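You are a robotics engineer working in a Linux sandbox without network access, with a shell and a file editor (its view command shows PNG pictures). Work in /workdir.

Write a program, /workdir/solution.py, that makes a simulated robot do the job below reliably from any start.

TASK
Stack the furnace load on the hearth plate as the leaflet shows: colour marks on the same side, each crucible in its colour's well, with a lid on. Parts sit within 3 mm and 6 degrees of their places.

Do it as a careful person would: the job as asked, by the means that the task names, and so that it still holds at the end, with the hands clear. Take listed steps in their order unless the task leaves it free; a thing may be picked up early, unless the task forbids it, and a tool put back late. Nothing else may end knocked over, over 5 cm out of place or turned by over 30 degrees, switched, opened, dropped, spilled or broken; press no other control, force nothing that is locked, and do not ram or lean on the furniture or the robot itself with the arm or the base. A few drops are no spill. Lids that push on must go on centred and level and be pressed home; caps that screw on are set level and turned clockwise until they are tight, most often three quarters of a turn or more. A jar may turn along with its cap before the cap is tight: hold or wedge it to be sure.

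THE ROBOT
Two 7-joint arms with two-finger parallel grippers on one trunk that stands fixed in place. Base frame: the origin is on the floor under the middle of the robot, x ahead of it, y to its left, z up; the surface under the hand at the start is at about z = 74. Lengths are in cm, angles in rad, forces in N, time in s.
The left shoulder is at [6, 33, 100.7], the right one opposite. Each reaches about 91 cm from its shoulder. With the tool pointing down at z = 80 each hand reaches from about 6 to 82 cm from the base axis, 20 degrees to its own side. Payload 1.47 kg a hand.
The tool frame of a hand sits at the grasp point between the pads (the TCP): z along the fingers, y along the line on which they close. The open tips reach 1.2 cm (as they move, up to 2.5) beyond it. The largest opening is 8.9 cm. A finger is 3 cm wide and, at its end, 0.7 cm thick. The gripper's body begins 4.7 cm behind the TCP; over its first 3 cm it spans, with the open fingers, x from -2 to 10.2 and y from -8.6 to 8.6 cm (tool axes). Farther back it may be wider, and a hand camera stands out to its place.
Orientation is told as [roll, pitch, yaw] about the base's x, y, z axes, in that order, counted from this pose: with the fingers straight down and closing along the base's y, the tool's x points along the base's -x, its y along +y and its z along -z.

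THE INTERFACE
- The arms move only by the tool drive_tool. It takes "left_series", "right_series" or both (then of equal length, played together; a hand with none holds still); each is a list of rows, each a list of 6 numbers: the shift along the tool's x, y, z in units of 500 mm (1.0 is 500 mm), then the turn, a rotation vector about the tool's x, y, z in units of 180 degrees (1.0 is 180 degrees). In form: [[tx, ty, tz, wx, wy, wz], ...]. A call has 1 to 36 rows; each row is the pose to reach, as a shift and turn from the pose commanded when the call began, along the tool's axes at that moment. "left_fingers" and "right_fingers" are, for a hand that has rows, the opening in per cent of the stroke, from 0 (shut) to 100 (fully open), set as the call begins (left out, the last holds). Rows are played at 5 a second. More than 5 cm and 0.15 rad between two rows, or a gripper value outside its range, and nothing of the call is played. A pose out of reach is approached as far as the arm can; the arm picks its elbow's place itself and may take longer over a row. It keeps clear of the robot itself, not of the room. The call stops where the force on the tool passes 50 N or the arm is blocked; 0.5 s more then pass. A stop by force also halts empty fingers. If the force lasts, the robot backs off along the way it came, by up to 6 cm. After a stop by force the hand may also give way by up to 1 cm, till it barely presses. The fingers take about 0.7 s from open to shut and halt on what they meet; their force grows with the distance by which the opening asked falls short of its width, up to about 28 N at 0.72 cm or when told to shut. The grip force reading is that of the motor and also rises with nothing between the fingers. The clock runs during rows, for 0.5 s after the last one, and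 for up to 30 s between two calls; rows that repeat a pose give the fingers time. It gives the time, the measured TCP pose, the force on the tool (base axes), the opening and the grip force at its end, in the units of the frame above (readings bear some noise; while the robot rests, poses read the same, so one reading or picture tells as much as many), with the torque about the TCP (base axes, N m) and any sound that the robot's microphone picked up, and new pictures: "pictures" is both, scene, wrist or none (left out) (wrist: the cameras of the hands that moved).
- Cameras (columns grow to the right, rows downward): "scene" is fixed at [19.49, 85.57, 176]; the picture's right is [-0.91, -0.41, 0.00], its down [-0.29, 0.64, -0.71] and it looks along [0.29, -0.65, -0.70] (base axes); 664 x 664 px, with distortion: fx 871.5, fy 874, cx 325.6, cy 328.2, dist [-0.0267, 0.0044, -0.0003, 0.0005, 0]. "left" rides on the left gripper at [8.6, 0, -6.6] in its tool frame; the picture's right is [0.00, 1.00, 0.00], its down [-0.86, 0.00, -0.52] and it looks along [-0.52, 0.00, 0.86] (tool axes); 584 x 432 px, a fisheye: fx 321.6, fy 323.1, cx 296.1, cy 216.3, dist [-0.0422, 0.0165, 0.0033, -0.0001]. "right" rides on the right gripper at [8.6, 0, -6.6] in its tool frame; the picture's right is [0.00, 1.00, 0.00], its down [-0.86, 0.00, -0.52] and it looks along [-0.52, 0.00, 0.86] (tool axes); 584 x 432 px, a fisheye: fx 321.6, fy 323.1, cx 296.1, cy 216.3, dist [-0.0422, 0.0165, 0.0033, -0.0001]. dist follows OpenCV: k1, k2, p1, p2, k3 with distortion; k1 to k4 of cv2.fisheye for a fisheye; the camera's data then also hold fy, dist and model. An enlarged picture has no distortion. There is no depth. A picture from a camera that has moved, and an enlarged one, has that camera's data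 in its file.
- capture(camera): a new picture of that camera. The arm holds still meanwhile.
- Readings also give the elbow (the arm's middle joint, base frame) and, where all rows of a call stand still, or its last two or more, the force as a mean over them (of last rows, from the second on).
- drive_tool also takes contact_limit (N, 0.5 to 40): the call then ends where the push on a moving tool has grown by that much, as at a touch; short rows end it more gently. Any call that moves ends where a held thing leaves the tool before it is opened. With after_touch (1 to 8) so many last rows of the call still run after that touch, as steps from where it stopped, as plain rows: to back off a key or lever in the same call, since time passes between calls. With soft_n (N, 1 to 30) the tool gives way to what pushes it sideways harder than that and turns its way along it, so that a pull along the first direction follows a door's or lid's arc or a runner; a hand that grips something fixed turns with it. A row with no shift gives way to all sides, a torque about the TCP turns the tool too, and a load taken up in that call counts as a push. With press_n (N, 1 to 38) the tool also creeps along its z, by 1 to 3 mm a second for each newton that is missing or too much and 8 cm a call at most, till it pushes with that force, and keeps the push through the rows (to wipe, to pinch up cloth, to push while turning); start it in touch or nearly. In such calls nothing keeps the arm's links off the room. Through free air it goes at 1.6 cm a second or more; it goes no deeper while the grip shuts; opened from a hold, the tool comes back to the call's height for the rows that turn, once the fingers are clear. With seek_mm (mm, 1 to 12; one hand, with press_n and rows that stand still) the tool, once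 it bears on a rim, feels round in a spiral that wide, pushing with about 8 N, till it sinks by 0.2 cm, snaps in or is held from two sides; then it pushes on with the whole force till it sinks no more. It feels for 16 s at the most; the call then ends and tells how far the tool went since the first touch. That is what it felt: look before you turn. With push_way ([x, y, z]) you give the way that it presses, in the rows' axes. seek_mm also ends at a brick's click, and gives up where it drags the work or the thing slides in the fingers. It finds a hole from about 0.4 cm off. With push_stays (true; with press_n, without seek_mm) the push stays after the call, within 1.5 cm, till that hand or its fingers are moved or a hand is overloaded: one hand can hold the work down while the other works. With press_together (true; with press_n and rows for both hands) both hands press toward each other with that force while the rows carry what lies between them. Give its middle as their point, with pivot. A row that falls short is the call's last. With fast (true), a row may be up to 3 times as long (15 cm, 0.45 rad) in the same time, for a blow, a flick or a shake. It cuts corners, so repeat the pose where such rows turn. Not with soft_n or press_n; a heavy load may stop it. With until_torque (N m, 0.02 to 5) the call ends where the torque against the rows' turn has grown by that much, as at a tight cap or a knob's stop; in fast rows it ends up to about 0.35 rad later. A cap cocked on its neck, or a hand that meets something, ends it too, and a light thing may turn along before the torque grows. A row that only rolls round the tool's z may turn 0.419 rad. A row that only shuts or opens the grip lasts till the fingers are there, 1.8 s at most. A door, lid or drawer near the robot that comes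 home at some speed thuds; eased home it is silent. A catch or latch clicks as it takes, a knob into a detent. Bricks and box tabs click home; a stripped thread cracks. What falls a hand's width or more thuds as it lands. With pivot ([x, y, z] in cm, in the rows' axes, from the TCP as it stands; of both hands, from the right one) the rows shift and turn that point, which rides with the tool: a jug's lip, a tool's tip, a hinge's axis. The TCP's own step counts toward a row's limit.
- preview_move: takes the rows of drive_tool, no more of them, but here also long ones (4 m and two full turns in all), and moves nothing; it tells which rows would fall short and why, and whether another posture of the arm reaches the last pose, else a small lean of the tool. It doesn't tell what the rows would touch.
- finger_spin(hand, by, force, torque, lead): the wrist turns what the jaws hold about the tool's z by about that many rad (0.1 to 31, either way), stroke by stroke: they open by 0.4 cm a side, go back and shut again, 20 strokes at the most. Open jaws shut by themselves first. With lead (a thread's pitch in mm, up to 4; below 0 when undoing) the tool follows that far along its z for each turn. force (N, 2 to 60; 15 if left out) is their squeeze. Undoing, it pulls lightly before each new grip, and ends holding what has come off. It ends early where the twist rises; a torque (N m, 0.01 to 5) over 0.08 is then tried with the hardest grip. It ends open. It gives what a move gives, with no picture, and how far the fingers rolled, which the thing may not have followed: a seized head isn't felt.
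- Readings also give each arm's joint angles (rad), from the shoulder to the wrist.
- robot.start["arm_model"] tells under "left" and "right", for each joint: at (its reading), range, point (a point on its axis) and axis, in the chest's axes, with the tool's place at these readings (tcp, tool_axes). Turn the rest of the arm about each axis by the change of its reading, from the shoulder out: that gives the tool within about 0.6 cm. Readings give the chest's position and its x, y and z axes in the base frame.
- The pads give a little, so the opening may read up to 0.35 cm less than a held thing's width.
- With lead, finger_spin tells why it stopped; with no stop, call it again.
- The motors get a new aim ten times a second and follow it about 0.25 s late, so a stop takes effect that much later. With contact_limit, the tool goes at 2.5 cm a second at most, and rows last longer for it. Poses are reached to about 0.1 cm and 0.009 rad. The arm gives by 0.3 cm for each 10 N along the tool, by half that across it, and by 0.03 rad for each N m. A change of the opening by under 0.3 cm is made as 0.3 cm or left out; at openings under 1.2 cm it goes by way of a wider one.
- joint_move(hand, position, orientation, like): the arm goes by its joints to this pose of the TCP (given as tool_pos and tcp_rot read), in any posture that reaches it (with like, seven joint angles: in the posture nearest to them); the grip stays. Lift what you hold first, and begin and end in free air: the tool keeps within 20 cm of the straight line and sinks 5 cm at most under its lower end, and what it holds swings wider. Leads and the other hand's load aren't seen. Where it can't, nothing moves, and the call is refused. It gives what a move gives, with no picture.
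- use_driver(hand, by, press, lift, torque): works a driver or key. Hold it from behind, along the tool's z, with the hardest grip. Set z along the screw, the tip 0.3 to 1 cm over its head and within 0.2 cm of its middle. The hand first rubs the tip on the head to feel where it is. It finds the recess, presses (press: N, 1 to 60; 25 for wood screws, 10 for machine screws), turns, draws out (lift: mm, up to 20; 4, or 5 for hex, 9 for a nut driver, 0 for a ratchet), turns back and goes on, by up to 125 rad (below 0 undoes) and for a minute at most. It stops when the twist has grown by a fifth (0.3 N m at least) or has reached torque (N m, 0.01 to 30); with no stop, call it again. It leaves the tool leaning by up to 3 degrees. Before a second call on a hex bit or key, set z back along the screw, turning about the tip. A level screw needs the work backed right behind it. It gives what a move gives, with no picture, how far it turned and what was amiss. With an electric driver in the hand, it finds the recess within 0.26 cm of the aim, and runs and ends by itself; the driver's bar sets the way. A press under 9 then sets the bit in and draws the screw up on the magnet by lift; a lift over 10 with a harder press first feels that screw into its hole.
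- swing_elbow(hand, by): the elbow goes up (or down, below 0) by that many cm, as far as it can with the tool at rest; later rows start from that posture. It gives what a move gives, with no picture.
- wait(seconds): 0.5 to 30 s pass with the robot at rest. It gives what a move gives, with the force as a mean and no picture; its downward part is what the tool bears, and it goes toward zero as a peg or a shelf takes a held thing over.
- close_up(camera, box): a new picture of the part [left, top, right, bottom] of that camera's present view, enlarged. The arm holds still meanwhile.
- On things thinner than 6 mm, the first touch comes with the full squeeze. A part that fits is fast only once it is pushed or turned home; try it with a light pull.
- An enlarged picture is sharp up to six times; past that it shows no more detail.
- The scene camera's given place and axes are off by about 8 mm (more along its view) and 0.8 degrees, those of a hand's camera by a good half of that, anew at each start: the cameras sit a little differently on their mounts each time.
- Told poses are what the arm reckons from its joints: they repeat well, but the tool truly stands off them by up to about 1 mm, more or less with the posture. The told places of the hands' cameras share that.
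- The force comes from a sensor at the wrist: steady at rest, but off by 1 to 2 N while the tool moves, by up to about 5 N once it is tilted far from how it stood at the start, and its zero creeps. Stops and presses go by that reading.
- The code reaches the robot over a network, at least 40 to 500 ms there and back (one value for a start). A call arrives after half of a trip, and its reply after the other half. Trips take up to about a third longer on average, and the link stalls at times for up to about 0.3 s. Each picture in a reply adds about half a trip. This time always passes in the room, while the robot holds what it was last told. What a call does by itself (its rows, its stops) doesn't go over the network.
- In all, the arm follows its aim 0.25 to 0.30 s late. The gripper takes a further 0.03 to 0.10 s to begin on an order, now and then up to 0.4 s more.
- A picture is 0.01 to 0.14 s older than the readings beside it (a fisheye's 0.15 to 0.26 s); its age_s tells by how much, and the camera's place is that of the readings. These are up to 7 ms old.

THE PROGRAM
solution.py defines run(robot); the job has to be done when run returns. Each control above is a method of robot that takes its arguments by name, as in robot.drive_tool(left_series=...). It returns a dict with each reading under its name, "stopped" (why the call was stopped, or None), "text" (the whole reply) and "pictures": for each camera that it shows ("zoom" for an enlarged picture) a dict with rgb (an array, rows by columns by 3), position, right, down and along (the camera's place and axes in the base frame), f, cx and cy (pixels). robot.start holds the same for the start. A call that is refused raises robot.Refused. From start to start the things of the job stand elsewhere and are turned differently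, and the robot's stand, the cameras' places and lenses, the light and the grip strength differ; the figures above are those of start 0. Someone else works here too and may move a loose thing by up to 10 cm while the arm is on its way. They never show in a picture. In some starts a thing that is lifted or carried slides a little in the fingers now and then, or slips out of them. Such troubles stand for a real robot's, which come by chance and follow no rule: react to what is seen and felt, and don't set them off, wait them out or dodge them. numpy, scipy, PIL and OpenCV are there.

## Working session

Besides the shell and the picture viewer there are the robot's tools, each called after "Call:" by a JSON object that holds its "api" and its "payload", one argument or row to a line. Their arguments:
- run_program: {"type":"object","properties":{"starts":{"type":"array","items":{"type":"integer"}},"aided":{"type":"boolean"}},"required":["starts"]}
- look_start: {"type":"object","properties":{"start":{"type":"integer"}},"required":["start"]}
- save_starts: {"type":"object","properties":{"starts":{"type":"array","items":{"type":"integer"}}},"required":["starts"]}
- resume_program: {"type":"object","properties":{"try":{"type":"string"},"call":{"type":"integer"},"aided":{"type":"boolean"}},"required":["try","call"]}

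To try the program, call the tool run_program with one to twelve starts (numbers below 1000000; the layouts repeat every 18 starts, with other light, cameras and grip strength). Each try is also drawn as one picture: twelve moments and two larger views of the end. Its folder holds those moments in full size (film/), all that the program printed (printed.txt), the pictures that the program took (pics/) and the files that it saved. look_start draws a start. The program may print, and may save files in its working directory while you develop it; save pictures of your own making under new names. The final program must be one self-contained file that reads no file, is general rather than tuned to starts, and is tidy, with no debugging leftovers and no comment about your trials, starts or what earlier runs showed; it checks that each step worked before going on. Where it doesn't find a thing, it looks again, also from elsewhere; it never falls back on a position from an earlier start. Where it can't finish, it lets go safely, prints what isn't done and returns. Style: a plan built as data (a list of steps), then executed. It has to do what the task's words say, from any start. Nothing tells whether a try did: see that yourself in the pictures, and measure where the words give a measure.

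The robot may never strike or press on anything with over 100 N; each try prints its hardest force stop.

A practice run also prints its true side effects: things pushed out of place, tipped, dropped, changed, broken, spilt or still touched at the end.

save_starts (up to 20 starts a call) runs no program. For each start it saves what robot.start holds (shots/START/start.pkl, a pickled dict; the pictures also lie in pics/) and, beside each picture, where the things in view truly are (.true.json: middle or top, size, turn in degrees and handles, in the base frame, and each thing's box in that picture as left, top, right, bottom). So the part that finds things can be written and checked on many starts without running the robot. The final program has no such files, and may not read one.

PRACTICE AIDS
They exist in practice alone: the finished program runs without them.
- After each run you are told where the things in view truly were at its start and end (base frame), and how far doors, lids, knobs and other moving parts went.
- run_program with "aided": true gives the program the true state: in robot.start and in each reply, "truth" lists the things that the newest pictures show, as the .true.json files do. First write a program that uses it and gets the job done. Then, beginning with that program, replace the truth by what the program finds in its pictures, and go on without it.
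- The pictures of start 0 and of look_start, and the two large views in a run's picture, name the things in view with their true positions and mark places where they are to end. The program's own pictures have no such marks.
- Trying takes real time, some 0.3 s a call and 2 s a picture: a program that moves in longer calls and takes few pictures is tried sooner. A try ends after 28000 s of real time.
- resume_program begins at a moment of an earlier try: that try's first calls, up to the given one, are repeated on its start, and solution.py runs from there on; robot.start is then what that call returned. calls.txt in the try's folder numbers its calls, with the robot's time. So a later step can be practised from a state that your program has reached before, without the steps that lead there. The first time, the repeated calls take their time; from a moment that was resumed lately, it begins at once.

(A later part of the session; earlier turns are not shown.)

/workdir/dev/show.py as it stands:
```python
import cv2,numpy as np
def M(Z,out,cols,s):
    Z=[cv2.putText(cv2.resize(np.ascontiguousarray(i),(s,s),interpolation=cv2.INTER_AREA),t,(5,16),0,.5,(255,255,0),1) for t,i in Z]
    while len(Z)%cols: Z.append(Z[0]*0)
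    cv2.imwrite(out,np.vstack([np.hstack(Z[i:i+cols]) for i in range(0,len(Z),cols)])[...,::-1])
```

```bash
cd /workdir; cat dev/hook.py dev/lib.py
```

```text
# ======== development hook
import pickle as _pk, time as _tm, traceback as _tb, sys as _sys
np.set_printoptions(precision=2, suppress=True, linewidth=200)
_L = dict(views=[], fits=[], calls=[]); _F = None; _T = [0]
def _p(*a):
    print(f'{_T[0]:6.1f}', *a, file=_F, flush=True)
def _ps(T):
    e = Rotation.from_matrix(T[:3, :3]).as_euler('ZYX', degrees=True)
    return f'[{T[0,3]:.2f} {T[1,3]:.2f} {T[2,3]:.2f}|{e[0]:.1f} {e[1]:.1f} {e[2]:.1f}]'
_view_init = View.__init__
def _vi(self, picture, tool, mount, width):
    _view_init(self, picture, tool, mount, width); self.n = len(_L['views'])
    _L['views'].append(dict(f=picture['f'], cx=picture['cx'], cy=picture['cy'], tool=tool, mount=mount, width=width, who=_sys._getframe(2).f_code.co_name))
View.__init__ = _vi
_fit = fit
def fit(view, shape, start, slack, others=(), reach=0.3, axes=np.eye(4), **k):
    f = _fit(view, shape, start, slack, others, reach, axes, **k)
    name = next((k.name for k in KINDS if k.shape is shape), '?')
    fr = _sys._getframe(1); who = []
    while fr and len(who) < 5:
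        if not fr.f_code.co_name.startswith(('<', 'best_of', '_')): who.append(fr.f_code.co_name)
        fr = fr.f_back
    _L['fits'].append(dict(view=view.n, kind=name, start=start, slack=slack, reach=reach, axes=axes, pose=f.pose, support=f.support, share=f.share, who=who, others=[(o.kind.name, o.pose) for o in others]))
    if 'recognise' not in who and who[0] != 'calibrate':
        _p(f'    v{view.n} {who[0]} {name}', _ps(f.pose), 'd', f.pose[:3, 3] - start[:3, 3], 'tool', (inv(view.tool) @ f.pose)[:3, 3], f's{f.support:.2f} sh{f.share:.2f}')
    return f
class _Robot:
    def __init__(s, r): s.r = r; s.start = r.start; s.Refused = r.Refused
    def __getattr__(s, n):
        def call(**k):
            r = getattr(s.r, n)(**k); _T[0] = r.get('time', _T[0]) or _T[0]
            _L['calls'].append((n, k, {a: b for a, b in r.items() if a != 'pictures'}))
            if n == 'drive_tool':
                h = 'left' if 'left_series' in k else 'right'
                if r['stopped'] or 'press_n' in k or 'contact_limit' in k or 'reach' in r['text'] or h + '_fingers' in k and len(k[h + '_series']) == 3:
                    _p(f"  c{len(_L['calls'])} {h}", {a: b for a, b in k.items() if 'series' not in a and a != 'push_way'}, r[h + '_tool_pos'], 'w', r[h + '_gripper_width'], 'F', r[h + '_contact_force'], 'TOUCH' if 'changed by as much' in (r['stopped'] or '') else r['stopped'] or '', ' '.join(l for l in r['text'].split('\n') if not l.startswith(('time', 'left_', 'right_', 'chest', 'stopped')) and 'joints allow' not in l)[:300])
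            return r
        return call
def _wrap(cls, name, before=None, after=None):
    old = getattr(cls, name)
    def _w(self, *a, **k):
        if before: before(self, *a, **k)
        try: r = old(self, *a, **k)
        except Trouble as t:
            _p('!!', name, t); raise
        if after: after(self, r, *a, **k)
        return r
    setattr(cls, name, _w)
_wrap(Worker, 'do', lambda s, step, *a: _p('== STEP', step.name))
_wrap(Worker, 'choose', None, lambda s, g, *a: _p('  grasp', g.hand.name, _ps(g.thing.pose), 'tool', angles_of(g.thing.pose @ g.local).round(), 'w', g.width, 'cost', round(g.cost, 1)))
_wrap(Hand, 'calibrate', None, lambda s, r, v, p: _p('mount', s.name, _ps(inv(MOUNT) @ s.mount), 'plate', _ps(p.pose)))
_wrap(Worker, 'search', None, lambda s, r, *a, **k: None)
_wrap(Worker, 'prepare', None, lambda s, r: [_p('  ', t.kind.name, t.colour, _ps(t.pose)) for t in s.bench.things()])
_ref = Bench.refresh
def _refresh(s, view, *a, **k):
    old = list(s.loose); _ref(s, view, *a, **k)
    f = lambda L: [f'{t.colour or t.kind.name}({t.pose[0,3]:.1f},{t.pose[1,3]:.1f},t{tilt_of(t.pose):.0f})' for t in L]
    gone, new = [t for t in old if t not in s.loose], [t for t in s.loose if t not in old]
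    if gone or new: _p(f'  v{view.n} refresh gone', *f(gone), 'new', *f(new))
Bench.refresh = _refresh
_run = run
def run(robot):
    global _F
    _F = open('out.txt', 'w'); t = _tm.process_time()
    try: _run(_Robot(robot))
    except Exception: _p(_tb.format_exc()); print(_tb.format_exc()[-600:])
    _p('cpu', _tm.process_time() - t)
    _pk.dump(_L, open('log.pkl', 'wb'))
import glob,pickle,sys,os
_src=''.join(open(f).read() for f in sorted(glob.glob('/workdir/src/[0-9]*.py')))
exec(compile(_src,'src','exec'))
from show import M
np.set_printoptions(precision=3,suppress=True,linewidth=200)
def draw(view,items,blockers=(),scale=1,img=None):
    im=view.image.clip(0,255).astype(np.uint8).copy() if img is None else img
    if scale!=1 and img is None: im=cv2.resize(im,None,fx=scale,fy=scale,interpolation=cv2.INTER_CUBIC)
    for shape,at in items:
        P,T,_=view.outline(shape,at)
        ok=view.shows(P,blockers);P,T=P[ok],T[ok]
        if not len(P):continue
        u,n=view.lefts(P,T);o,c=view.snap(u,n,2)
        for a,b,cc in zip(u,o,c):
            col=(0,255,0) if abs(b)<1 and cc>.012 else (255,0,0)
            cv2.circle(im,tuple((((a+.5)*scale-.5)*16).round().astype(int)),16,col,-1,cv2.LINE_AA,4)
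    return im
def oldviews(run):
    L=pickle.load(open(f'/workdir/runs/{run}/log.pkl','rb'));out=[];S={}
    for t,r in L:
        for h in('left','right'):
            if h+'_tool_pos' in r:
                S[h]=(rigid(r[h+'_tool_pos'],Rotation.from_euler('xyz',r[h+'_tcp_rot']).as_matrix()@np.diag([-1,1,-1])),r[h+'_gripper_width'])
        z=r['pictures'].get('zoom')
        if z is not None and z['rgb'].shape[0]==584:
            h='right' if t.startswith('right') else 'left'
            out.append((t,z,*S[h]))
    return out
_a=np.arcsin(.5172)
MOUNT0=rigid([8.63,0,-6.62],np.array([[0,1,0],[-np.cos(_a),0,-np.sin(_a)],[-np.sin(_a),0,np.cos(_a)]]).T)
def load(run):
    d=glob.glob(f'/workdir/runs/{run}*')[0];L=pickle.load(open(d+'/log.pkl','rb'))
    pics=sorted(glob.glob(d+'/pics/*_zoom.png'),key=lambda p:int(os.path.basename(p).split('_')[0]))
    def view(i):
        m=L['views'][i];return View(dict(m,rgb=cv2.imread(pics[i])[...,::-1]),m['tool'],m['mount'],m['width'])
    L['view']=view;return L
KN={k.name:k for k in KINDS}
def others(f): return [Thing(KN[n],p) for n,p in f['others']]
def tool_of(r,h): return rigid(r[h+'_tool_pos'],Rotation.from_euler('xyz',r[h+'_tcp_rot']).as_matrix()*[-1,1,-1])
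def crop(v,im,p,r):
    u=v.project(p);r=int(r*v.scale(p));return cv2.getRectSubPix(im,(2*r,2*r),tuple(map(float,u)))
def closeup(v,shape,at,oth=(),r=None,k=3):
    c=carry(at,shape.middle);r=int((r or shape.radius*1.25)*v.scale(c))
    im=cv2.copyMakeBorder(draw(v,[(shape,at)],oth,scale=k),*[r*k]*4,0);x,y=(v.project(c)*k).astype(int).clip(0,584*k)
    return im[y:y+2*r*k,x:x+2*r*k]
```

```bash
cd /workdir; cat runs/010_start3/out.txt | cut -c1-230
```

```text
  39.1 mount left [-0.05 -0.36 -0.80|0.3 -0.5 -0.3] plate [56.46 -1.98 76.21|71.4 0.0 0.0]
  63.1 mount right [-0.49 0.10 -0.88|-0.4 0.2 0.3] plate [56.53 -1.95 76.19|71.5 0.0 0.0]
  73.0   v11 refresh gone new shelf(71.5,-3.0,t0) leaflet(84.7,-2.9,t60) blue(56.6,-23.1,t0) black(64.7,16.4,t0) red(57.9,18.0,t0) lid(71.3,24.5,t0) lid(71.2,18.0,t0) lid(62.9,-23.2,t0) lid(58.8,24.5,t0) lid(69.1,-23.1,t0) lid(53.
  85.0   v12 refresh gone new prop(70.8,30.7,t0) pink(65.0,30.7,t0) green(58.7,30.7,t0) lid(62.3,50.1,t0) ring(65.1,37.1,t16)
  94.2   v13 refresh gone new prop(68.8,-35.7,t0) purple(56.7,-29.4,t0) orange(63.0,-29.4,t0) yellow(63.0,-35.8,t0) lid(69.2,-29.3,t0) lid(56.8,-35.9,t0)
  94.2    plate None [56.53 -1.95 76.19|71.5 0.0 0.0]
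  94.2    shelf None [71.48 -2.98 75.76|-90.0 -0.0 -0.0]
  94.2    leaflet None [84.72 -2.93 87.69|-90.1 -0.1 60.0]
  94.2    crucible blue [56.68 -23.02 74.61|0.1 -0.0 -0.0]
  94.2    crucible black [64.67 16.21 74.57|-0.2 0.0 0.0]
  94.2    crucible red [57.84 17.82 74.59|1.1 -0.0 0.0]
  94.2    lid None [71.23 24.22 74.34|-0.0 -0.0 -0.0]
  94.2    lid None [71.23 17.78 74.39|-0.0 -0.0 0.0]
  94.2    lid None [62.90 -22.94 74.42|-0.0 -0.0 0.0]
  94.2    lid None [58.74 24.25 74.42|-0.0 0.0 -0.0]
  94.2    lid None [69.16 -22.88 74.42|0.1 -0.0 0.0]
  94.2    lid None [53.17 23.68 74.28|-0.0 -0.0 -0.0]
  94.2    prop None [70.78 30.68 74.56|89.6 0.0 -0.0]
  94.2    crucible pink [64.98 30.68 74.53|-0.6 -0.0 0.0]
  94.2    crucible green [58.74 30.67 74.60|0.1 -0.0 -0.0]
  94.2    lid None [62.34 50.07 74.46|0.0 0.0 0.0]
  94.2    ring None [65.10 37.13 74.41|-0.8 -7.7 13.7]
  94.2    prop None [68.84 -35.72 74.65|91.0 0.0 -0.0]
  94.2    crucible purple [56.75 -29.44 74.59|-1.1 -0.0 -0.0]
  94.2    crucible orange [62.98 -29.37 74.60|0.5 0.0 0.0]
  94.2    crucible yellow [63.05 -35.82 74.56|-0.2 0.0 0.0]
  94.2    lid None [69.23 -29.31 74.45|0.1 -0.0 -0.0]
  94.2    lid None [56.81 -35.88 74.46|0.0 -0.0 -0.0]
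  94.2 == STEP first prop
  94.2   grasp right [68.84 -35.72 74.65|91.0 0.0 -0.0] tool [ 1. -0. -0.] w 1.6 cost 2.0
 108.2   c42 right {'contact_limit': 4} [68.88, -35.67, 81.68] w 2.68 F [-0.1, -0.3, 0.3]  
 108.2     v15 measure prop [68.80 -35.72 74.66|90.6 -0.0 -0.0] d [-0.05 -0.01 -0.11] tool [-0.1   0.03  7.02] s0.94 sh1.00
 111.2   c45 right {'right_fingers': 0.0} [68.8, -35.74, 81.55] w 1.61 F [-0.2, -0.2, 0.2]  
 115.7     v16 sight_load prop [52.84 -12.84 83.96|71.6 -0.1 0.4] d [-0.03  0.03  0.04] tool [-0.05 -0.03  6.85] s0.98 sh0.76
 115.7     v16 sight_base plate [56.50 -1.88 76.22|71.5 -0.0 -0.0] d [-0.03  0.07  0.02] tool [ -0.08 -11.58  14.62] s0.96 sh0.63
 119.6   c49 right {'contact_limit': 4} [52.85, -12.92, 84.09] w 1.61 F [0.6, -0.1, -0.6]  
 119.6     v17 sight_load prop [52.88 -12.91 77.26|71.7 0.2 0.1] d [0.01 0.   0.02] tool [-0.05 -0.04  6.83] s0.98 sh0.76
 119.6     v17 sight_base plate [56.48 -1.90 76.18|71.5 -0.0 -0.1] d [-0.02 -0.02 -0.04] tool [ -0.13 -11.61   7.89] s0.88 sh0.32
 123.1   c52 right {'contact_limit': 4} [52.77, -12.86, 82.37] w 1.61 F [0.0, -0.1, -0.3] TOUCH 
   short first prop [0.01 0.08 0.16]
 124.6   c53 right {'right_fingers': 27.078651685393258} [52.76, -12.87, 82.37] w 2.44 F [0.4, 0.1, -0.6]  
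 125.8     v18 check prop [52.87 -12.87 75.48|71.8 -0.1 -0.1] d [ 0.04 -0.07 -0.06] tool [-0.05  0.05 11.92] s0.99 sh0.93
 125.8 == STEP second prop
 125.8   grasp left [70.78 30.68 74.56|89.6 0.0 -0.0] tool [-0. -0. -0.] w 1.6 cost 1.6
 138.9   c60 left {'contact_limit': 4} [70.81, 30.71, 81.55] w 2.68 F [0.0, 0.0, 0.1]  
 138.9     v20 measure prop [70.81 30.72 74.68|90.1 0.0 -0.0] d [-0.01 -0.   -0.04] tool [0.   0.01 6.87] s0.94 sh1.00
 140.6   c62 left {'left_fingers': 0.0} [70.81, 30.7, 81.58] w 1.61 F [-0.1, 0.0, 0.3]  
 144.9     v21 sight_load prop [60.03 9.05 84.80|71.3 -0.1 0.5] d [-0.08  0.02  0.01] tool [-0.08  0.01  6.89] s0.97 sh0.78
 144.9     v21 sight_base plate [56.46 -2.00 76.17|71.3 -0.0 -0.1] d [-0.02 -0.09 -0.01] tool [ 0.08 11.66 15.47] s0.95 sh0.64
 149.3   c66 left {'contact_limit': 4} [60.19, 9.05, 84.04] w 1.61 F [0.1, 0.3, -0.6]  
 149.3     v22 sight_load prop [60.18 9.07 77.15|71.2 -0.1 0.1] d [0.01 0.01 0.  ] tool [-0.08 -0.    6.89] s0.96 sh0.78
 149.3     v22 sight_base plate [56.49 -2.00 76.21|71.5 -0.0 -0.1] d [ 0.02 -0.    0.04] tool [-0.03 11.67  7.81] s0.82 sh0.29
 152.9   c69 left {'contact_limit': 4} [60.16, 9.0, 82.4] w 1.61 F [-0.2, 0.1, 0.7] TOUCH 
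   short second prop [-0.01  0.    0.1 ]
 154.4   c70 left {'left_fingers': 27.078651685393258} [60.16, 9.0, 82.4] w 2.44 F [0.0, -0.1, 0.2]  
 155.6     v23 check prop [60.27 8.95 75.49|71.8 0.1 -0.2] d [ 0.07 -0.04 -0.02] tool [-0.15  0.   11.92] s0.98 sh0.91
 155.6 == STEP firing ring
 155.6   grasp left [64.89 36.94 74.53|-0.7 -0.0 0.0] tool [-1. -0.  0.] w 2.0 cost 2.7
 167.6   c75 left {'contact_limit': 4} [64.93, 36.9, 77.32] w 3.12 F [-0.1, 0.3, 0.2]  
 167.6     v25 measure ring [64.96 36.96 74.56|-0.6 0.0 -0.0] d [0.06 0.05 0.01] tool [ 0.04 -0.05  2.76] s0.30 sh1.00
 167.6     v25 measure ring [65.01 36.85 74.56|-0.4 -2.9 -6.3] d [ 0.1  -0.07  0.  ] tool [0.09 0.07 2.76] s0.36 sh1.00
 167.6     v25 measure ring [64.97 36.86 74.57|-0.7 0.8 -6.1] d [ 0.   -0.1   0.01] tool [0.05 0.05 2.75] s0.38 sh1.00
 167.6 !! do the part is not between the fingers
 167.6 == STEP firing ring
 167.6   grasp left [64.90 36.91 74.56|-0.6 -0.0 0.0] tool [-1. -0.  0.] w 2.0 cost 2.7
 171.2   v26 refresh gone ring(64.9,36.9,t0) new ring(58.1,35.9,t0)
 171.2   grasp left [58.09 35.88 74.53|0.2 0.0 0.0] tool [-45.   0.   0.] w 2.0 cost 2.9
 176.7   v27 refresh gone new lid(55.2,50.7,t0)
 183.9   c82 left {'contact_limit': 4} [58.28, 35.84, 77.18] w 3.12 F [0.2, 0.3, 0.1]  
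 183.9     v28 measure ring [58.24 35.88 74.64|0.3 0.0 0.0] d [0.03 0.   0.13] tool [-0.06  0.    2.54] s1.00 sh1.00
 183.9     v28 measure ring [58.23 35.89 74.63|0.3 0.1 0.3] d [0.02 0.01 0.12] tool [-0.07  0.    2.55] s1.00 sh1.00
 183.9     v28 measure ring [58.23 35.89 74.64|0.3 -0.0 0.3] d [-0.    0.01 -0.  ] tool [-0.06  0.    2.54] s1.00 sh1.00
 186.7   c85 left {'left_fingers': 0.0} [58.24, 35.85, 77.28] w 1.96 F [0.0, 0.2, 0.2]  
 192.1     v29 sight_load ring [59.83 -3.11 84.91|11.7 0.2 -0.1] d [-0.06  0.04 -0.03] tool [-0.09 -0.    2.67] s0.92 sh0.74
 192.1     v29 sight_base plate [56.46 -2.01 76.22|71.4 0.0 -0.2] d [-0.03 -0.02  0.01] tool [-3.53  0.92 11.36] s0.95 sh0.74
 196.0   c89 left {'contact_limit': 4} [59.93, -3.2, 80.69] w 1.96 F [-0.1, 0.2, 0.2]  
 196.0     v30 sight_load ring [59.85 -3.15 78.00|11.7 0.3 -0.1] d [-0.02  0.02 -0.02] tool [-0.12 -0.    2.69] s0.90 sh0.74
 196.0     v30 sight_base plate [56.44 -1.99 76.21|71.5 0.0 -0.2] d [-0.02  0.02 -0.01] tool [-3.62  0.91  4.45] s0.80 sh0.31
 200.0   c92 left {'contact_limit': 4} [59.92, -3.13, 78.88] w 1.96 F [0.1, 0.0, 0.5] TOUCH 
   short firing ring [ 0.1   0.02 -0.03]
 201.4   c93 left {'left_fingers': 31.01123595505618} [59.92, -3.13, 78.88] w 2.75 F [0.3, 0.0, 0.0]  
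 202.7     v31 check ring [59.88 -3.13 76.26|11.6 0.2 0.4] d [ 0.01 -0.05  0.08] tool [-0.19  0.01  7.71] s0.92 sh1.00
 202.7 == STEP red crucible
 202.7   grasp left [57.84 17.82 74.59|1.1 -0.0 0.0] tool [-14.  -0.   0.] w 2.7 cost 2.9
 213.8   c99 left {'contact_limit': 4} [57.8, 17.86, 78.8] w 3.76 F [0.2, 0.1, 0.1]  
 213.8     v33 measure crucible [57.85 17.92 74.63|1.0 0.0 0.0] d [ 0.01  0.03 -0.03] tool [ 0.03 -0.06  4.18] s0.98 sh1.00
 213.8     v33 measure crucible [57.85 17.92 74.63|1.4 0.1 0.1] d [ 0.01  0.03 -0.03] tool [ 0.02 -0.06  4.17] s0.98 sh1.00
 213.8     v33 measure crucible [57.85 17.92 74.63|1.0 0.1 0.0] d [-0.  0.  0.] tool [ 0.02 -0.06  4.17] s0.98 sh1.00
 215.5   c101 left {'left_fingers': 0.0} [57.8, 17.86, 78.83] w 2.73 F [0.0, 0.0, 0.4]  
 220.1     v34 sight_load crucible [54.14 -8.89 84.64|71.5 -0.8 -0.5] d [-0.04 -0.07 -0.13] tool [-0.05 -0.    4.34] s0.84 sh0.76
 220.1     v34 sight_base plate [56.46 -1.95 76.15|71.4 -0.0 -0.2] d [ 0.02  0.05 -0.05] tool [ 6.97 -1.9  12.86] s0.98 sh0.53
 224.5   c105 left {'contact_limit': 4} [54.24, -8.69, 81.49] w 2.73 F [0.2, 0.3, -0.2]  
 224.5     v35 sight_load crucible [54.21 -8.74 77.27|71.5 0.9 0.2] d [0.03 0.05 0.11] tool [ 0.   -0.01  4.22] s0.99 sh0.76
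 224.5     v35 sight_base plate [56.47 -1.99 76.16|71.4 -0.0 -0.2] d [ 0.01 -0.04  0.  ] tool [ 6.9  -1.81  5.23] s0.84 sh0.32
 227.7   c108 left {'contact_limit': 4} [54.21, -8.84, 79.92] w 2.73 F [0.4, 0.0, 0.5] TOUCH 
   short red crucible [ 0.05 -0.02  0.04]
 229.2   c109 left {'left_fingers': 39.662921348314605} [54.21, -8.83, 79.92] w 3.56 F [0.1, 0.0, 0.2]  
 230.4     v36 check crucible [54.24 -8.81 75.74|71.4 -0.1 -0.0] d [0.01 0.01 0.05] tool [ 0.08 -0.01  9.17] s0.96 sh0.83
 230.4 == STEP green crucible
 230.4   grasp left [58.74 30.70 74.64|0.0 0.0 0.0] tool [0. 0. 0.] w 2.7 cost 3.1
 243.9   c116 left {'contact_limit': 4} [58.79, 30.7, 78.86] w 3.87 F [0.3, 0.2, 0.1]  
 243.9     v38 measure crucible [58.75 30.74 74.62|1.6 0.0 -0.0] d [ 0.    0.05 -0.04] tool [-0.04 -0.03  4.24] s0.94 sh1.00
 243.9     v38 measure crucible [58.69 30.73 74.47|1.3 -1.1 -0.1] d [-0.06  0.05 -0.19] tool [-0.1  -0.02  4.39] s0.82 sh1.00
 243.9     v38 measure crucible [58.69 30.73 74.47|1.6 -1.1 -0.1] d [-0.07 -0.   -0.15] tool [-0.1  -0.02  4.39] s0.85 sh1.00
 245.6   c118 left {'left_fingers': 0.0} [58.79, 30.69, 78.86] w 2.73 F [0.1, -0.1, 0.1]  
 250.6     v39 sight_load crucible [55.62 -4.31 84.65|41.3 -0.8 -0.2] d [-0.05 -0.05 -0.13] tool [-0.1   0.01  4.38] s0.82 sh0.74
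 250.6     v39 sight_base plate [56.49 -2.00 76.22|71.3 -0.0 -0.2] d [ 0.02 -0.01  0.06] tool [ 2.08 -1.17 12.8 ] s0.92 sh0.66
 254.8   c122 left {'contact_limit': 4} [55.76, -4.15, 81.59] w 2.73 F [0.3, 0.0, -0.3]  
 254.8     v40 sight_load crucible [55.62 -4.28 77.14|41.3 -0.6 -0.2] d [-0.03 -0.03 -0.07] tool [-0.14  0.01  4.45] s0.94 sh0.75
 254.8     v40 sight_base plate [56.45 -1.97 76.19|71.3 -0.0 -0.2] d [-0.04  0.02 -0.03] tool [ 2.01 -1.19  5.38] s0.77 sh0.37
 258.4   c125 left {'contact_limit': 4} [55.84, -4.12, 79.97] w 2.73 F [-0.3, -0.1, 1.7]  
   short green crucible [-0.01 -0.03 -0.17]
 259.9   c126 left {'left_fingers': 39.662921348314605} [55.85, -4.12, 79.81] w 3.61 F [0.2, 0.1, 0.1]  
 261.1     v41 check crucible [55.78 -4.18 75.73|41.2 -0.0 0.1] d [0.09 0.1  0.37] tool [0.05 0.04 9.16] s0.94 sh0.82
 261.1 == STEP yellow crucible
 261.1   grasp right [63.05 -35.82 74.56|-0.2 0.0 0.0] tool [-0.  0.  0.] w 2.7 cost 3.0
 276.5   c133 right {'contact_limit': 4} [63.05, -35.77, 78.84] w 3.85 F [0.0, -0.7, -0.1]  
 276.5     v43 measure crucible [62.97 -35.79 74.61|-1.7 0.0 -0.0] d [-0.05  0.04 -0.09] tool [-0.08  0.01  4.23] s0.98 sh1.00
 276.5     v43 measure crucible [62.97 -35.79 74.61|-0.2 0.1 -0.0] d [-0.05  0.04 -0.09] tool [-0.08  0.01  4.23] s0.97 sh1.00
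 276.5     v43 measure crucible [62.97 -35.79 74.61|-1.7 0.1 -0.0] d [-0. -0.  0.] tool [-0.08  0.01  4.23] s0.98 sh1.00
 279.2   c136 right {'right_fingers': 0.0} [63.07, -35.76, 78.81] w 2.73 F [0.1, -0.4, 0.3]  
 284.7     v44 sight_load crucible [57.09 0.37 84.86|101.4 -0.1 -0.0] d [-0.04 -0.01  0.01] tool [-0.1  -0.05  4.18] s0.88 sh0.75
 284.7     v44 sight_base plate [56.51 -1.91 76.18|71.7 0.0 -0.2] d [ 0.06  0.06 -0.01] tool [-2.25 -1.12 12.85] s0.97 sh0.55
 289.1   c140 right {'contact_limit': 4} [57.23, 0.47, 81.41] w 2.73 F [0.2, -0.7, -0.6]  
 289.1     v45 sight_load crucible [57.21 0.38 77.23|101.8 -0.0 0.2] d [-0.01 -0.    0.  ] tool [-0.1  -0.06  4.18] s0.99 sh0.74
 289.1     v45 sight_base plate [56.51 -1.97 76.16|71.5 -0.0 -0.2] d [-0.01 -0.06 -0.02] tool [-2.26 -1.23  5.24] s0.80 sh0.29
 292.4   c143 right {'contact_limit': 4} [57.28, 0.39, 79.9] w 2.73 F [0.3, -0.2, 0.6] TOUCH 
   short yellow crucible [ 0.02 -0.01  0.06]
 293.9   c144 right {'right_fingers': 39.662921348314605} [57.28, 0.39, 79.9] w 3.61 F [0.2, -0.5, 0.2]  
 295.1     v46 check crucible [57.30 0.34 75.77|101.3 0.1 -0.1] d [0.   0.06 0.05] tool [-0.02 -0.08  9.18] s0.98 sh0.85
 295.1 == STEP blue crucible
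 295.1   grasp right [56.68 -23.02 74.61|0.1 -0.0 -0.0] tool [ 15. -20.  -0.] w 2.7 cost 3.8
 309.1   c151 right {'contact_limit': 4} [55.95, -23.24, 79.03] w 3.87 F [0.0, -0.2, 0.5]  
 309.1     v48 measure crucible [56.72 -23.00 74.62|1.5 0.0 -0.0] d [-0.06  0.02 -0.05] tool [-0.74 -0.02  4.42] s0.90 sh1.00
 309.1     v48 measure crucible [56.72 -23.00 74.63|-0.9 0.0 -0.1] d [-0.06  0.02 -0.04] tool [-0.74 -0.02  4.42] s0.90 sh1.00
 309.1     v48 measure crucible [56.72 -23.00 74.62|1.5 0.0 -0.1] d [-0. -0.  0.] tool [-0.74 -0.02  4.42] s0.90 sh1.00
 311.9   c154 right {'right_fingers': 0.0} [55.96, -23.24, 79.07] w 2.64 F [0.2, -0.3, 0.6]  
 316.6     v49 sight_load crucible [58.79 4.85 84.82|56.4 -0.1 -0.3] d [-0.03  0.01  0.02] tool [-0.76 -0.02  4.43] s0.93 sh0.73
 316.6     v49 sight_base plate [56.52 -1.94 76.21|71.5 -0.0 -0.2] d [0.01 0.03 0.05] tool [-10.45  -0.03  10.04] s0.99 sh0.45
 320.9   c158 right {'contact_limit': 4} [58.58, 4.07, 81.55] w 2.64 F [-0.1, -0.4, -0.3]  
 320.9     v50 sight_load crucible [58.83 4.86 77.12|56.4 -0.3 -0.1] d [-0.    0.01 -0.01] tool [-0.76 -0.03  4.44] s0.97 sh0.74
 320.9     v50 sight_base plate [56.54 -1.99 76.17|71.6 0.0 -0.2] d [ 0.03 -0.05 -0.04] tool [-7.86 -0.01  2.84] s0.76 sh0.22
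 324.3   c161 right {'contact_limit': 4} [58.61, 4.09, 80.19] w 2.64 F [0.0, -0.6, 0.3] TOUCH 
   short blue crucible [0.02 0.02 0.09]
 325.8   c162 right {'right_fingers': 38.65168539325843} [58.61, 4.09, 80.19] w 3.43 F [0.1, -0.2, -0.1]  
 327.0     v51 check crucible [58.85 4.88 75.74|56.8 -0.2 -0.3] d [ 0.01  0.03 -0.02] tool [-2.46 -0.02  9.16] s0.95 sh0.84
 327.0 == STEP lid of the red crucible
 327.0   grasp right [62.99 -22.96 74.51|-0.2 -0.0 -0.0] tool [15. -0. -0.] w 1.2 cost 1.2
 339.6   c168 right {'contact_limit': 4} [62.81, -22.99, 77.97] w 2.84 F [0.3, -0.5, 0.3]  
 339.6     v53 measure lid [62.90 -22.96 74.56|-0.4 -0.0 0.0] d [0.13 0.04 0.14] tool [ 0.09 -0.01  3.41] s1.00 sh0.82
 339.6     v53 measure lid [62.93 -22.95 74.57|-0.2 -0.6 0.1] d [0.15 0.05 0.16] tool [ 0.11 -0.    3.4 ] s0.98 sh0.83
 339.6     v53 measure lid [62.94 -22.95 74.58|-0.4 -0.7 0.1] d [0.03 0.01 0.02] tool [ 0.12 -0.    3.39] s0.98 sh0.83
 342.6   c171 right {'right_fingers': 0.0} [62.85, -22.9, 78.1] w 1.17 F [-0.1, -0.2, 0.0]  
 346.4     v54 sight_load lid [54.21 -8.81 84.81|41.6 -0.4 0.2] d [-0.04  0.    0.01] tool [ 0.   -0.03  3.54] s0.93 sh0.40
 346.4     v54 sight_base crucible [54.28 -8.75 75.72|71.3 -0.0 -0.0] d [ 0.04  0.05 -0.03] tool [ 0.06  0.01 12.63] s0.94 sh0.83
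 349.3   c175 right {'contact_limit': 4} [54.32, -8.77, 83.84] w 1.17 F [0.3, -0.3, 0.6]  
 349.3     v55 sight_load lid [54.28 -8.75 80.31|41.4 -0.1 0.1] d [0.   0.01 0.  ] tool [ 0.01 -0.04  3.53] s0.93 sh0.38
 349.3     v55 sight_base crucible [54.29 -8.76 75.73|71.4 -0.0 0.0] d [ 0.01 -0.01  0.02] tool [ 0.03 -0.02  8.11] s0.98 sh0.67
 352.9   c178 right {'contact_limit': 4} [54.36, -8.75, 82.15] w 1.17 F [0.4, 0.1, 2.8]  
< truncated lines 160-213 >
...eft_fingers': 22.134831460674157} [58.89, 4.81, 82.16] w 1.96 F [-0.2, 0.2, 0.1]  
 453.3     v72 check lid [58.69 4.87 78.39|-3.0 -1.6 -0.9] d [-0.17  0.06 -0.25] tool [-0.21 -0.01  8.8 ] s0.96 sh0.95
 453.3 == STEP shelf
 453.3   grasp left [71.48 -2.98 75.76|-90.0 -0.0 -0.0] tool [-90. -20.  -0.] w 5.4 cost 5.3
 465.5   c240 left {'contact_limit': 4} [71.48, -2.19, 77.27] w 6.27 F [0.1, 0.2, 0.5]  
 465.5     v74 measure shelf [71.48 -2.97 75.68|-90.0 -0.0 -0.0] d [ 0.    0.01 -0.02] tool [0.19 0.   1.76] s0.86 sh0.74
 467.2   c242 left {'left_fingers': 0.0} [71.48, -2.19, 77.29] w 5.39 F [0.4, 0.3, 0.5]  
 474.9     v75 sight_load shelf [49.52 -2.02 85.86|71.7 0.3 -0.6] d [-0.01 -0.01  0.01] tool [ 0.17 -0.01  1.76] s0.90 sh0.70
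 474.9     v75 sight_base plate [56.46 -1.96 76.21|71.3 -0.0 -0.2] d [-0.08  0.03  0.04] tool [-0.98  6.48 11.66] s0.96 sh0.28
 478.0   c248 left {'contact_limit': 4} [56.21, -2.64, 86.73] w 5.39 F [-0.6, 0.2, -3.3]  
 478.0     v76 sight_load shelf [56.44 -1.91 85.14|71.5 0.2 -0.2] d [-0.01  0.    0.01] tool [ 0.18 -0.02  1.76] s0.82 sh0.70
 482.0   c251 left {'contact_limit': 4} [56.21, -2.71, 84.89] w 5.39 F [-0.9, 0.2, -2.2] TOUCH 
   short shelf [ 0.   -0.02 -0.01]
 483.4   c252 left {'left_fingers': 69.5505617977528} [56.23, -2.71, 84.89] w 6.16 F [-0.4, 0.1, -0.6]  
 484.7     v77 check shelf [56.46 -1.97 83.30|71.6 0.0 -0.4] d [ 0.    0.01 -0.01] tool [-1.53 -0.03  6.47] s0.97 sh0.92
 484.7 == STEP black crucible
 484.7   grasp left [64.72 16.28 74.61|0.5 -0.0 -0.0] tool [30.  0. -0.] w 2.7 cost 2.1
 498.9   c258 left {'contact_limit': 4} [64.72, 16.35, 78.83] w 3.76 F [0.0, 0.1, -0.2]  
 498.9     v79 measure crucible [64.71 16.35 74.64|-1.2 0.0 -0.0] d [-0.01  0.05 -0.  ] tool [0.01 0.01 4.19] s0.96 sh1.00
 498.9     v79 measure crucible [64.71 16.34 74.64|0.1 0.0 -0.1] d [-0.01  0.05  0.  ] tool [0.01 0.01 4.19] s0.98 sh1.00
 498.9     v79 measure crucible [64.71 16.34 74.64|-1.2 0.0 -0.1] d [-0. -0.  0.] tool [0.01 0.01 4.19] s0.98 sh1.00
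 502.0   c261 left {'left_fingers': 0.0} [64.74, 16.38, 78.87] w 2.68 F [0.3, 0.0, 0.1]  
 506.9     v80 sight_load crucible [54.12 -8.73 84.76|-78.5 -0.5 0.7] d [-0.04  0.08 -0.13] tool [-0.13 -0.03  4.36] s0.82 sh0.76
 506.9     v80 sight_base shelf [56.48 -1.96 83.29|71.6 0.1 -0.0] d [ 0.01  0.01 -0.  ] tool [-3.64 -6.29  5.81] s0.85 sh0.74
 508.3   c265 left {'contact_limit': 4} [54.35, -8.91, 88.59] w 2.68 F [-0.2, -0.1, -0.5]  
 508.3     v81 sight_load crucible [54.20 -8.77 84.16|-78.4 -0.6 0.2] d [-0.02  0.03 -0.08] tool [-0.17 -0.03  4.43] s0.93 sh0.76
 508.3     v81 sight_base shelf [56.49 -1.96 83.31|71.6 0.1 -0.1] d [0.01 0.   0.01] tool [-3.72 -6.28  5.24] s0.67 sh0.47
 511.7   c268 left {'contact_limit': 4} [54.37, -8.94, 87.06] w 2.68 F [-0.5, 0.8, 1.7]  
   short black crucible [-0.02  0.03 -0.19]
 513.2   c269 left {'left_fingers': 39.10112359550562} [54.36, -8.94, 86.89] w 3.48 F [-0.1, -0.1, 0.1]  
 514.4     v82 check crucible [54.28 -8.89 82.84|-78.2 0.1 0.0] d [ 0.1  -0.12  0.38] tool [ 0.04 -0.17  9.09] s0.97 sh0.83
 514.4 == STEP pink crucible
 514.4   grasp left [65.02 30.68 74.62|-0.3 0.0 0.0] tool [-0.  0.  0.] w 2.7 cost 2.7
 528.5   c274 left {'contact_limit': 4} [65.03, 30.66, 78.79] w 3.76 F [0.0, 0.1, -0.1]  
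 528.5     v84 measure crucible [64.99 30.72 74.61|-0.2 0.0 -0.0] d [-0.01  0.02 -0.01] tool [-0.04 -0.06  4.18] s0.97 sh1.00
 528.5     v84 measure crucible [64.99 30.71 74.62|-0.2 0.2 -0.0] d [-0.02  0.02 -0.01] tool [-0.05 -0.05  4.17] s0.98 sh1.00
 528.5     v84 measure crucible [64.99 30.71 74.62|-0.2 0.2 -0.0] d [-0.01 -0.    0.  ] tool [-0.04 -0.05  4.17] s0.97 sh1.00
 530.7   c276 left {'left_fingers': 0.0} [65.04, 30.66, 78.83] w 2.73 F [0.1, -0.3, 0.1]  
 536.2     v85 sight_load crucible [55.74 -4.31 87.97|-78.2 -0.3 0.2] d [ 0.    0.   -0.01] tool [-0.06 -0.    4.22] s0.96 sh0.74
 536.2     v85 sight_base shelf [56.49 -1.99 83.27|71.7 0.0 -0.1] d [ 0.   -0.03 -0.03] tool [-2.21 -1.2   8.9 ] s0.86 sh0.65
 539.0   c280 left {'contact_limit': 4} [55.72, -4.32, 88.43] w 2.73 F [-0.1, 0.1, -0.4]  
 539.0     v86 sight_load crucible [55.73 -4.29 84.21|-78.2 -0.2 0.2] d [ 0.01 -0.    0.  ] tool [-0.06 -0.01  4.22] s1.00 sh0.75
 539.0     v86 sight_base shelf [56.51 -1.98 83.31|71.6 0.0 -0.1] d [0.02 0.01 0.04] tool [-2.17 -1.24  5.11] s0.62 sh0.33
 542.6   c283 left {'contact_limit': 4} [55.78, -4.34, 87.02] w 2.73 F [0.0, 0.4, 0.5] TOUCH 
   short pink crucible [ 0.03 -0.04 -0.01]
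 544.0   c284 left {'left_fingers': 39.662921348314605} [55.79, -4.34, 87.02] w 3.61 F [-0.1, 0.4, 0.0]  
 545.3     v87 check crucible [55.78 -4.33 82.82|-78.5 0.2 -0.0] d [-0.   -0.04  0.02] tool [-0.05 -0.01  9.17] s0.95 sh0.82
 545.3 == STEP purple crucible
 545.3   grasp right [56.75 -29.44 74.59|-1.1 -0.0 -0.0] tool [-1. -0. -0.] w 2.7 cost 2.1
 560.6   c290 right {'contact_limit': 4} [56.68, -29.43, 78.87] w 3.76 F [-0.1, 0.4, 0.4]  
 560.6     v89 measure crucible [56.72 -29.39 74.63|-1.5 0.0 0.0] d [-0.05 -0.   -0.03] tool [ 0.05 -0.04  4.24] s0.99 sh1.00
 560.6     v89 measure crucible [56.72 -29.39 74.63|-0.6 0.1 0.0] d [-0.05 -0.   -0.03] tool [ 0.05 -0.05  4.24] s0.99 sh1.00
 560.6     v89 measure crucible [56.72 -29.39 74.63|-1.5 0.1 0.0] d [-0.  0.  0.] tool [ 0.05 -0.05  4.24] s0.99 sh1.00
 563.6   c293 right {'right_fingers': 0.0} [56.69, -29.44, 78.89] w 2.73 F [0.0, -0.2, 0.5]  
 568.6     v90 sight_load crucible [57.14 0.30 88.03|41.8 0.0 0.0] d [-0.03  0.02 -0.02] tool [ 0.03 -0.04  4.28] s0.90 sh0.74
 568.6     v90 sight_base shelf [56.53 -1.94 83.31|71.7 0.1 -0.1] d [ 0.02  0.04 -0.  ] tool [-1.91  1.21  9.01] s0.88 sh0.66
 571.3   c297 right {'contact_limit': 4} [57.24, 0.24, 88.62] w 2.73 F [-0.3, 0.1, -0.2]  
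 571.3     v91 sight_load crucible [57.23 0.27 84.33|41.8 0.0 0.0] d [-0.01 -0.   -0.01] tool [ 0.02 -0.04  4.29] s0.88 sh0.74
 571.3     v91 sight_base shelf [56.50 -1.97 83.28|71.9 0.1 -0.2] d [-0.03 -0.03 -0.03] tool [-2.02  1.13  5.35] s0.70 sh0.36
 574.8   c300 right {'contact_limit': 4} [57.3, 0.29, 87.09] w 2.73 F [-0.2, 0.2, 0.6] TOUCH 
   short purple crucible [0.06 0.01 0.02]
 576.2   c301 right {'right_fingers': 39.662921348314605} [57.3, 0.29, 87.1] w 3.61 F [0.0, 0.0, 0.1]  
 577.5     v92 check crucible [57.34 0.37 82.87|41.7 -0.1 -0.0] d [0.05 0.04 0.06] tool [0.17 0.01 9.19] s0.96 sh0.83
 577.5 == STEP orange crucible
 577.5   grasp right [62.96 -29.34 74.68|2.0 0.0 -0.0] tool [ 2.  0. -0.] w 2.7 cost 2.4
 590.2   c306 right {'contact_limit': 4} [63.0, -29.34, 78.93] w 3.87 F [-0.3, 0.4, 0.2]  
 590.2     v94 measure crucible [62.94 -29.36 74.64|2.3 0.0 0.0] d [-0.05 -0.03 -0.05] tool [-0.07  0.02  4.29] s0.98 sh1.00
 590.2     v94 measure crucible [62.94 -29.36 74.64|2.7 0.1 0.1] d [-0.05 -0.03 -0.05] tool [-0.07  0.02  4.29] s0.98 sh1.00
 590.2     v94 measure crucible [62.94 -29.36 74.64|2.3 0.1 0.1] d [-0.  0.  0.] tool [-0.07  0.02  4.29] s0.98 sh1.00
 593.0   c309 right {'right_fingers': 0.0} [63.0, -29.34, 78.86] w 2.73 F [0.1, 0.4, 1.1]  
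 598.3     v95 sight_load crucible [58.64 4.87 88.01|56.6 0.1 0.4] d [-0.06  0.01 -0.02] tool [-0.09 -0.06  4.25] s0.87 sh0.75
 598.3     v95 sight_base shelf [56.48 -1.94 83.26|71.8 0.1 -0.2] d [-0.02  0.04 -0.02] tool [-6.97  1.83  9.01] s0.99 sh0.38
 601.0   c313 right {'contact_limit': 4} [58.83, 4.96, 88.43] w 2.73 F [0.3, 0.5, 0.0]  
 601.0     v96 sight_load crucible [58.76 4.88 84.15|56.6 -0.1 -0.1] d [-0.01 -0.01 -0.04] tool [-0.1  -0.06  4.28] s0.88 sh0.75
 601.0     v96 sight_base shelf [56.55 -1.97 83.29|71.8 0.1 -0.2] d [ 0.07 -0.04  0.03] tool [-7.06  1.8   5.16] s0.59 sh0.27
 604.5   c316 right {'contact_limit': 4} [58.92, 5.01, 87.06] w 2.73 F [0.0, 0.1, 0.8] TOUCH 
   short orange crucible [ 0.06  0.05 -0.  ]
 606.0   c317 right {'right_fingers': 39.662921348314605} [58.92, 5.01, 87.06] w 3.61 F [0.1, 0.1, 0.2]  
 607.2     v97 check crucible [58.88 4.94 82.85|56.6 -0.1 -0.0] d [0.02 0.02 0.07] tool [-0.03 -0.07  9.19] s0.95 sh0.83
 607.2 == STEP lid of the black crucible
 607.2   grasp right [69.17 -29.28 74.51|-0.6 0.0 -0.0] tool [-1.  0. -0.] w 1.2 cost 1.9
 619.3   c322 right {'contact_limit': 4} [69.1, -29.28, 77.98] w 2.88 F [0.1, 0.2, 0.5]  
 619.3     v99 measure lid [69.13 -29.32 74.55|-0.5 -0.0 -0.0] d [ 0.06 -0.03  0.11] tool [0.03 0.03 3.43] s0.95 sh0.87
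 619.3     v99 measure lid [69.15 -29.32 74.56|-0.7 -0.5 0.2] d [ 0.08 -0.02  0.12] tool [0.05 0.02 3.42] s1.00 sh0.87
 619.3     v99 measure lid [69.15 -29.31 74.57|-0.5 -0.6 0.2] d [0.03 0.01 0.02] tool [0.06 0.02 3.41] s1.00 sh0.87
 622.3   c325 right {'right_fingers': 0.0} [69.09, -29.33, 78.14] w 1.21 F [-0.3, -0.1, 0.7]  
 626.9     v100 sight_load lid [54.29 -8.79 88.08|41.7 -0.6 0.2] d [-0.01  0.03  0.01] tool [ 0.03 -0.03  3.58] s0.90 sh0.40
 626.9     v100 sight_base crucible [54.33 -8.77 82.85|-78.3 -0.0 0.0] d [0.05 0.13 0.02] tool [0.05 0.02 8.81] s0.92 sh0.71
 628.4   c329 right {'contact_limit': 4} [54.37, -8.82, 91.06] w 1.21 F [0.0, -0.1, 0.1]  
 628.4     v101 sight_load lid [54.35 -8.77 87.49|41.7 -0.1 0.1] d [0.   0.01 0.01] tool [ 0.04 -0.03  3.57] s0.97 sh0.40
 628.4     v101 sight_base crucible [54.33 -8.83 82.86|-78.2 0.0 0.0] d [-0.   -0.06  0.01] tool [0.   0.02 8.2 ] s0.94 sh0.67
 632.0   c332 right {'contact_limit': 4} [54.41, -8.87, 89.31] w 1.21 F [-0.6, -0.4, 3.8]  
   short lid of the black crucible [ 0.06  0.   -0.1 ]
 633.4   c333 right {'right_fingers': 22.584269662921344} [54.39, -8.87, 89.19] w 2.05 F [0.9, 0.8, 2.9]  
 634.7     v102 check lid [54.27 -8.92 85.65|41.6 -1.2 0.2] d [-0.09 -0.08  0.03] tool [-0.04 -0.    8.5 ] s0.93 sh0.87
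 634.7 == STEP lid of the pink crucible
 634.7   grasp left [52.84 23.72 73.84|0.0 -0.0 -0.0] tool [-15.  -0.  -0.] w 1.2 cost 2.1
 649.5   c339 left {'contact_limit': 4} [53.05, 23.71, 77.63] w 2.88 F [0.1, -0.1, -0.4] TOUCH 
 649.5 !! do the fingers met something on the way down
 649.5 == STEP lid of the pink crucible
 649.5   grasp left [53.04 23.75 73.83|0.0 -0.0 0.0] tool [-15.  -0.   0.] w 1.2 cost 2.1
 661.6   c343 left {'contact_limit': 4} [52.9, 23.7, 77.37] w 2.93 F [0.1, -0.3, -0.5]  
 661.6     v105 measure lid [53.07 23.69 74.17|0.3 0.0 -0.0] d [ 0.08 -0.03  0.38] tool [ 0.16 -0.03  3.2 ] s0.88 sh0.87
 661.6     v105 measure lid [53.06 23.65 74.17|0.0 0.3 -1.5] d [ 0.07 -0.06  0.38] tool [0.17 0.01 3.2 ] s1.00 sh0.87
 661.6     v105 measure lid [52.71 23.74 73.87|0.3 -0.3 -1.6] d [-0.35  0.05 -0.3 ] tool [-0.19  0.01  3.5 ] s0.97 sh0.88
 664.5   c346 left {'left_fingers': 0.0} [53.08, 23.71, 77.79] w 1.21 F [0.0, -0.1, -0.4] stopped in row 3 (left hand): the held thing left the tool; the commanded pose is now the measured one 
 669.5     v106 sight_load lid [55.87 -4.39 89.13|-18.3 0.0 -0.2] d [ 0.11 -0.08 -0.02] tool [0.12 0.   3.64] s0.94 sh0.44
 669.5     v106 sight_base crucible [55.72 -4.33 82.80|-78.5 0.0 -0.0] d [-0.06  0.01 -0.02] tool [-0.08  0.    9.97] s0.93 sh0.74
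 671.4   c350 left {'contact_limit': 4} [55.6, -4.21, 90.99] w 1.21 F [-0.1, -0.3, -0.8]  
 671.4     v107 sight_load lid [55.73 -4.31 87.35|-18.3 -0.1 -0.2] d [ 0.02 -0.    0.01] tool [ 0.14 -0.01  3.64] s0.97 sh0.44
 671.4     v107 sight_base crucible [55.76 -4.33 82.80|-78.4 0.0 -0.0] d [ 0.04 -0.    0.  ] tool [ 0.14 -0.03  8.19] s0.88 sh0.69
 674.9   c353 left {'contact_limit': 4} [55.65, -4.23, 89.33] w 1.21 F [-0.5, 0.3, 2.8]  
   short lid of the pink crucible [ 0.02  0.02 -0.09]
 676.3   c354 left {'left_fingers': 22.584269662921344} [55.68, -4.22, 89.14] w 2.09 F [0.1, -0.1, -0.2]  
 677.6     v108 check lid [55.69 -4.25 85.50|-18.4 -2.0 -0.7] d [-0.1   0.05 -0.  ] tool [ 0.04 -0.01  8.67] s0.92 sh0.91
 677.6 == STEP lid of the purple crucible
 677.6   grasp left [71.20 24.27 74.44|-0.6 -0.0 0.0] tool [-1. -0.  0.] w 1.2 cost 2.0
 690.0   c359 left {'contact_limit': 4} [71.28, 24.24, 77.85] w 2.88 F [-0.2, 0.1, 0.2]  
 690.0     v110 measure lid [71.26 24.39 74.63|-0.7 0.0 -0.0] d [0.11 0.07 0.26] tool [-0.   -0.15  3.22] s0.90 sh0.90
 690.0     v110 measure lid [71.25 24.28 74.63|-0.9 0.7 -4.3] d [ 0.09 -0.04  0.27] tool [-0.02 -0.04  3.22] s0.94 sh0.87
 690.0     v110 measure lid [71.26 24.28 74.64|-0.8 0.6 -4.3] d [-0.01 -0.11  0.01] tool [-0.01 -0.04  3.21] s0.94 sh0.87
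 693.0   c362 left {'left_fingers': 0.0} [71.31, 24.36, 78.12] w 1.21 F [-0.1, -0.2, -0.2]  
 697.9     v111 sight_load lid [57.23 0.46 89.13|-33.4 -0.3 0.1] d [-0.02  0.01 -0.01] tool [-0.08 -0.    3.5 ] s0.96 sh0.35
 697.9     v111 sight_base crucible [57.26 0.30 82.84|41.8 -0.0 0.0] d [-0.09 -0.07 -0.03] tool [0.01 0.13 9.79] s0.94 sh0.78
 699.8   c366 left {'contact_limit': 4} [57.26, 0.27, 90.86] w 1.21 F [0.4, -0.1, -0.7]  
 699.8     v112 sight_load lid [57.21 0.32 87.35|-33.4 0.2 0.2] d [-0.01  0.01 -0.  ] tool [-0.09 -0.    3.51] s1.00 sh0.35
 699.8     v112 sight_base crucible [57.27 0.29 82.82|41.9 -0.0 0.0] d [ 0.01 -0.01 -0.02] tool [-0.04  0.    8.04] s0.94 sh0.67
 703.4   c369 left {'contact_limit': 4} [57.31, 0.24, 89.24] w 1.21 F [-0.3, 0.0, 2.7]  
   short lid of the purple crucible [-0.01 -0.02 -0.07]
 704.8   c370 left {'left_fingers': 22.584269662921344} [57.3, 0.26, 89.13] w 2.05 F [0.2, 0.0, 2.2]  
 706.1     v113 check lid [57.17 0.31 85.57|-33.0 -2.8 -0.1] d [-0.1   0.03 -0.05] tool [-0.26 -0.03  8.47] s0.95 sh0.92
 706.1 == STEP lid of the orange crucible
 706.1   grasp right [56.62 -35.89 74.34|0.3 -0.0 0.0] tool [ 0. -0.  0.] w 1.2 cost 2.8
 720.6   c376 right {'contact_limit': 4} [56.72, -35.85, 77.88] w 2.88 F [0.2, -0.5, 0.9]  
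 720.6     v115 measure lid [56.76 -35.94 74.62|0.2 0.0 0.0] d [ 0.04 -0.11  0.26] tool [0.04 0.09 3.26] s0.86 sh0.85
 720.6     v115 measure lid [56.77 -35.80 74.64|0.2 -0.0 5.9] d [0.05 0.03 0.28] tool [ 0.05 -0.05  3.24] s0.97 sh0.87
 720.6     v115 measure lid [56.78 -35.80 74.65|0.2 -0.1 5.9] d [0.02 0.14 0.03] tool [ 0.06 -0.05  3.23] s0.97 sh0.87
 723.4   c379 right {'right_fingers': 0.0} [56.89, -36.19, 78.23] w 1.21 F [0.5, -0.2, 1.8]  
 729.0     v116 sight_load lid [58.74 4.99 89.00|41.5 -0.1 -0.1] d [-0.01  0.03 -0.04] tool [-0.11 -0.03  3.65] s0.93 sh0.36
 729.0     v116 sight_base crucible [58.87 4.96 82.85|56.5 -0.0 -0.0] d [-0.01  0.01  0.  ] tool [-0.07  0.05  9.8 ] s0.96 sh0.75
 731.0   c383 right {'contact_limit': 4} [58.89, 5.01, 90.99] w 1.21 F [0.1, -0.1, 0.3]  
 731.0     v117 sight_load lid [58.82 4.97 87.34|41.4 -0.6 -0.1] d [ 0.    0.01 -0.  ] tool [-0.1  -0.03  3.65] s0.93 sh0.35
 731.0     v117 sight_base crucible [58.85 4.95 82.83|56.5 -0.0 -0.0] d [-0.01 -0.   -0.02] tool [-0.11 -0.01  8.16] s0.97 sh0.66
 734.7   c386 right {'contact_limit': 4} [58.94, 5.07, 89.4] w 1.21 F [0.4, -0.1, 0.9] TOUCH 
   short lid of the orange crucible [-0.02  0.06 -0.06]
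 736.2   c387 right {'right_fingers': 22.584269662921344} [58.94, 5.08, 89.4] w 2.09 F [0.3, 0.0, 0.6]  
 737.4     v118 check lid [58.74 4.92 85.54|41.7 -2.2 0.0] d [-0.09 -0.09 -0.21] tool [-0.14 -0.06  8.83] s0.97 sh0.89
 741.5 cpu 113.51320181199999
```

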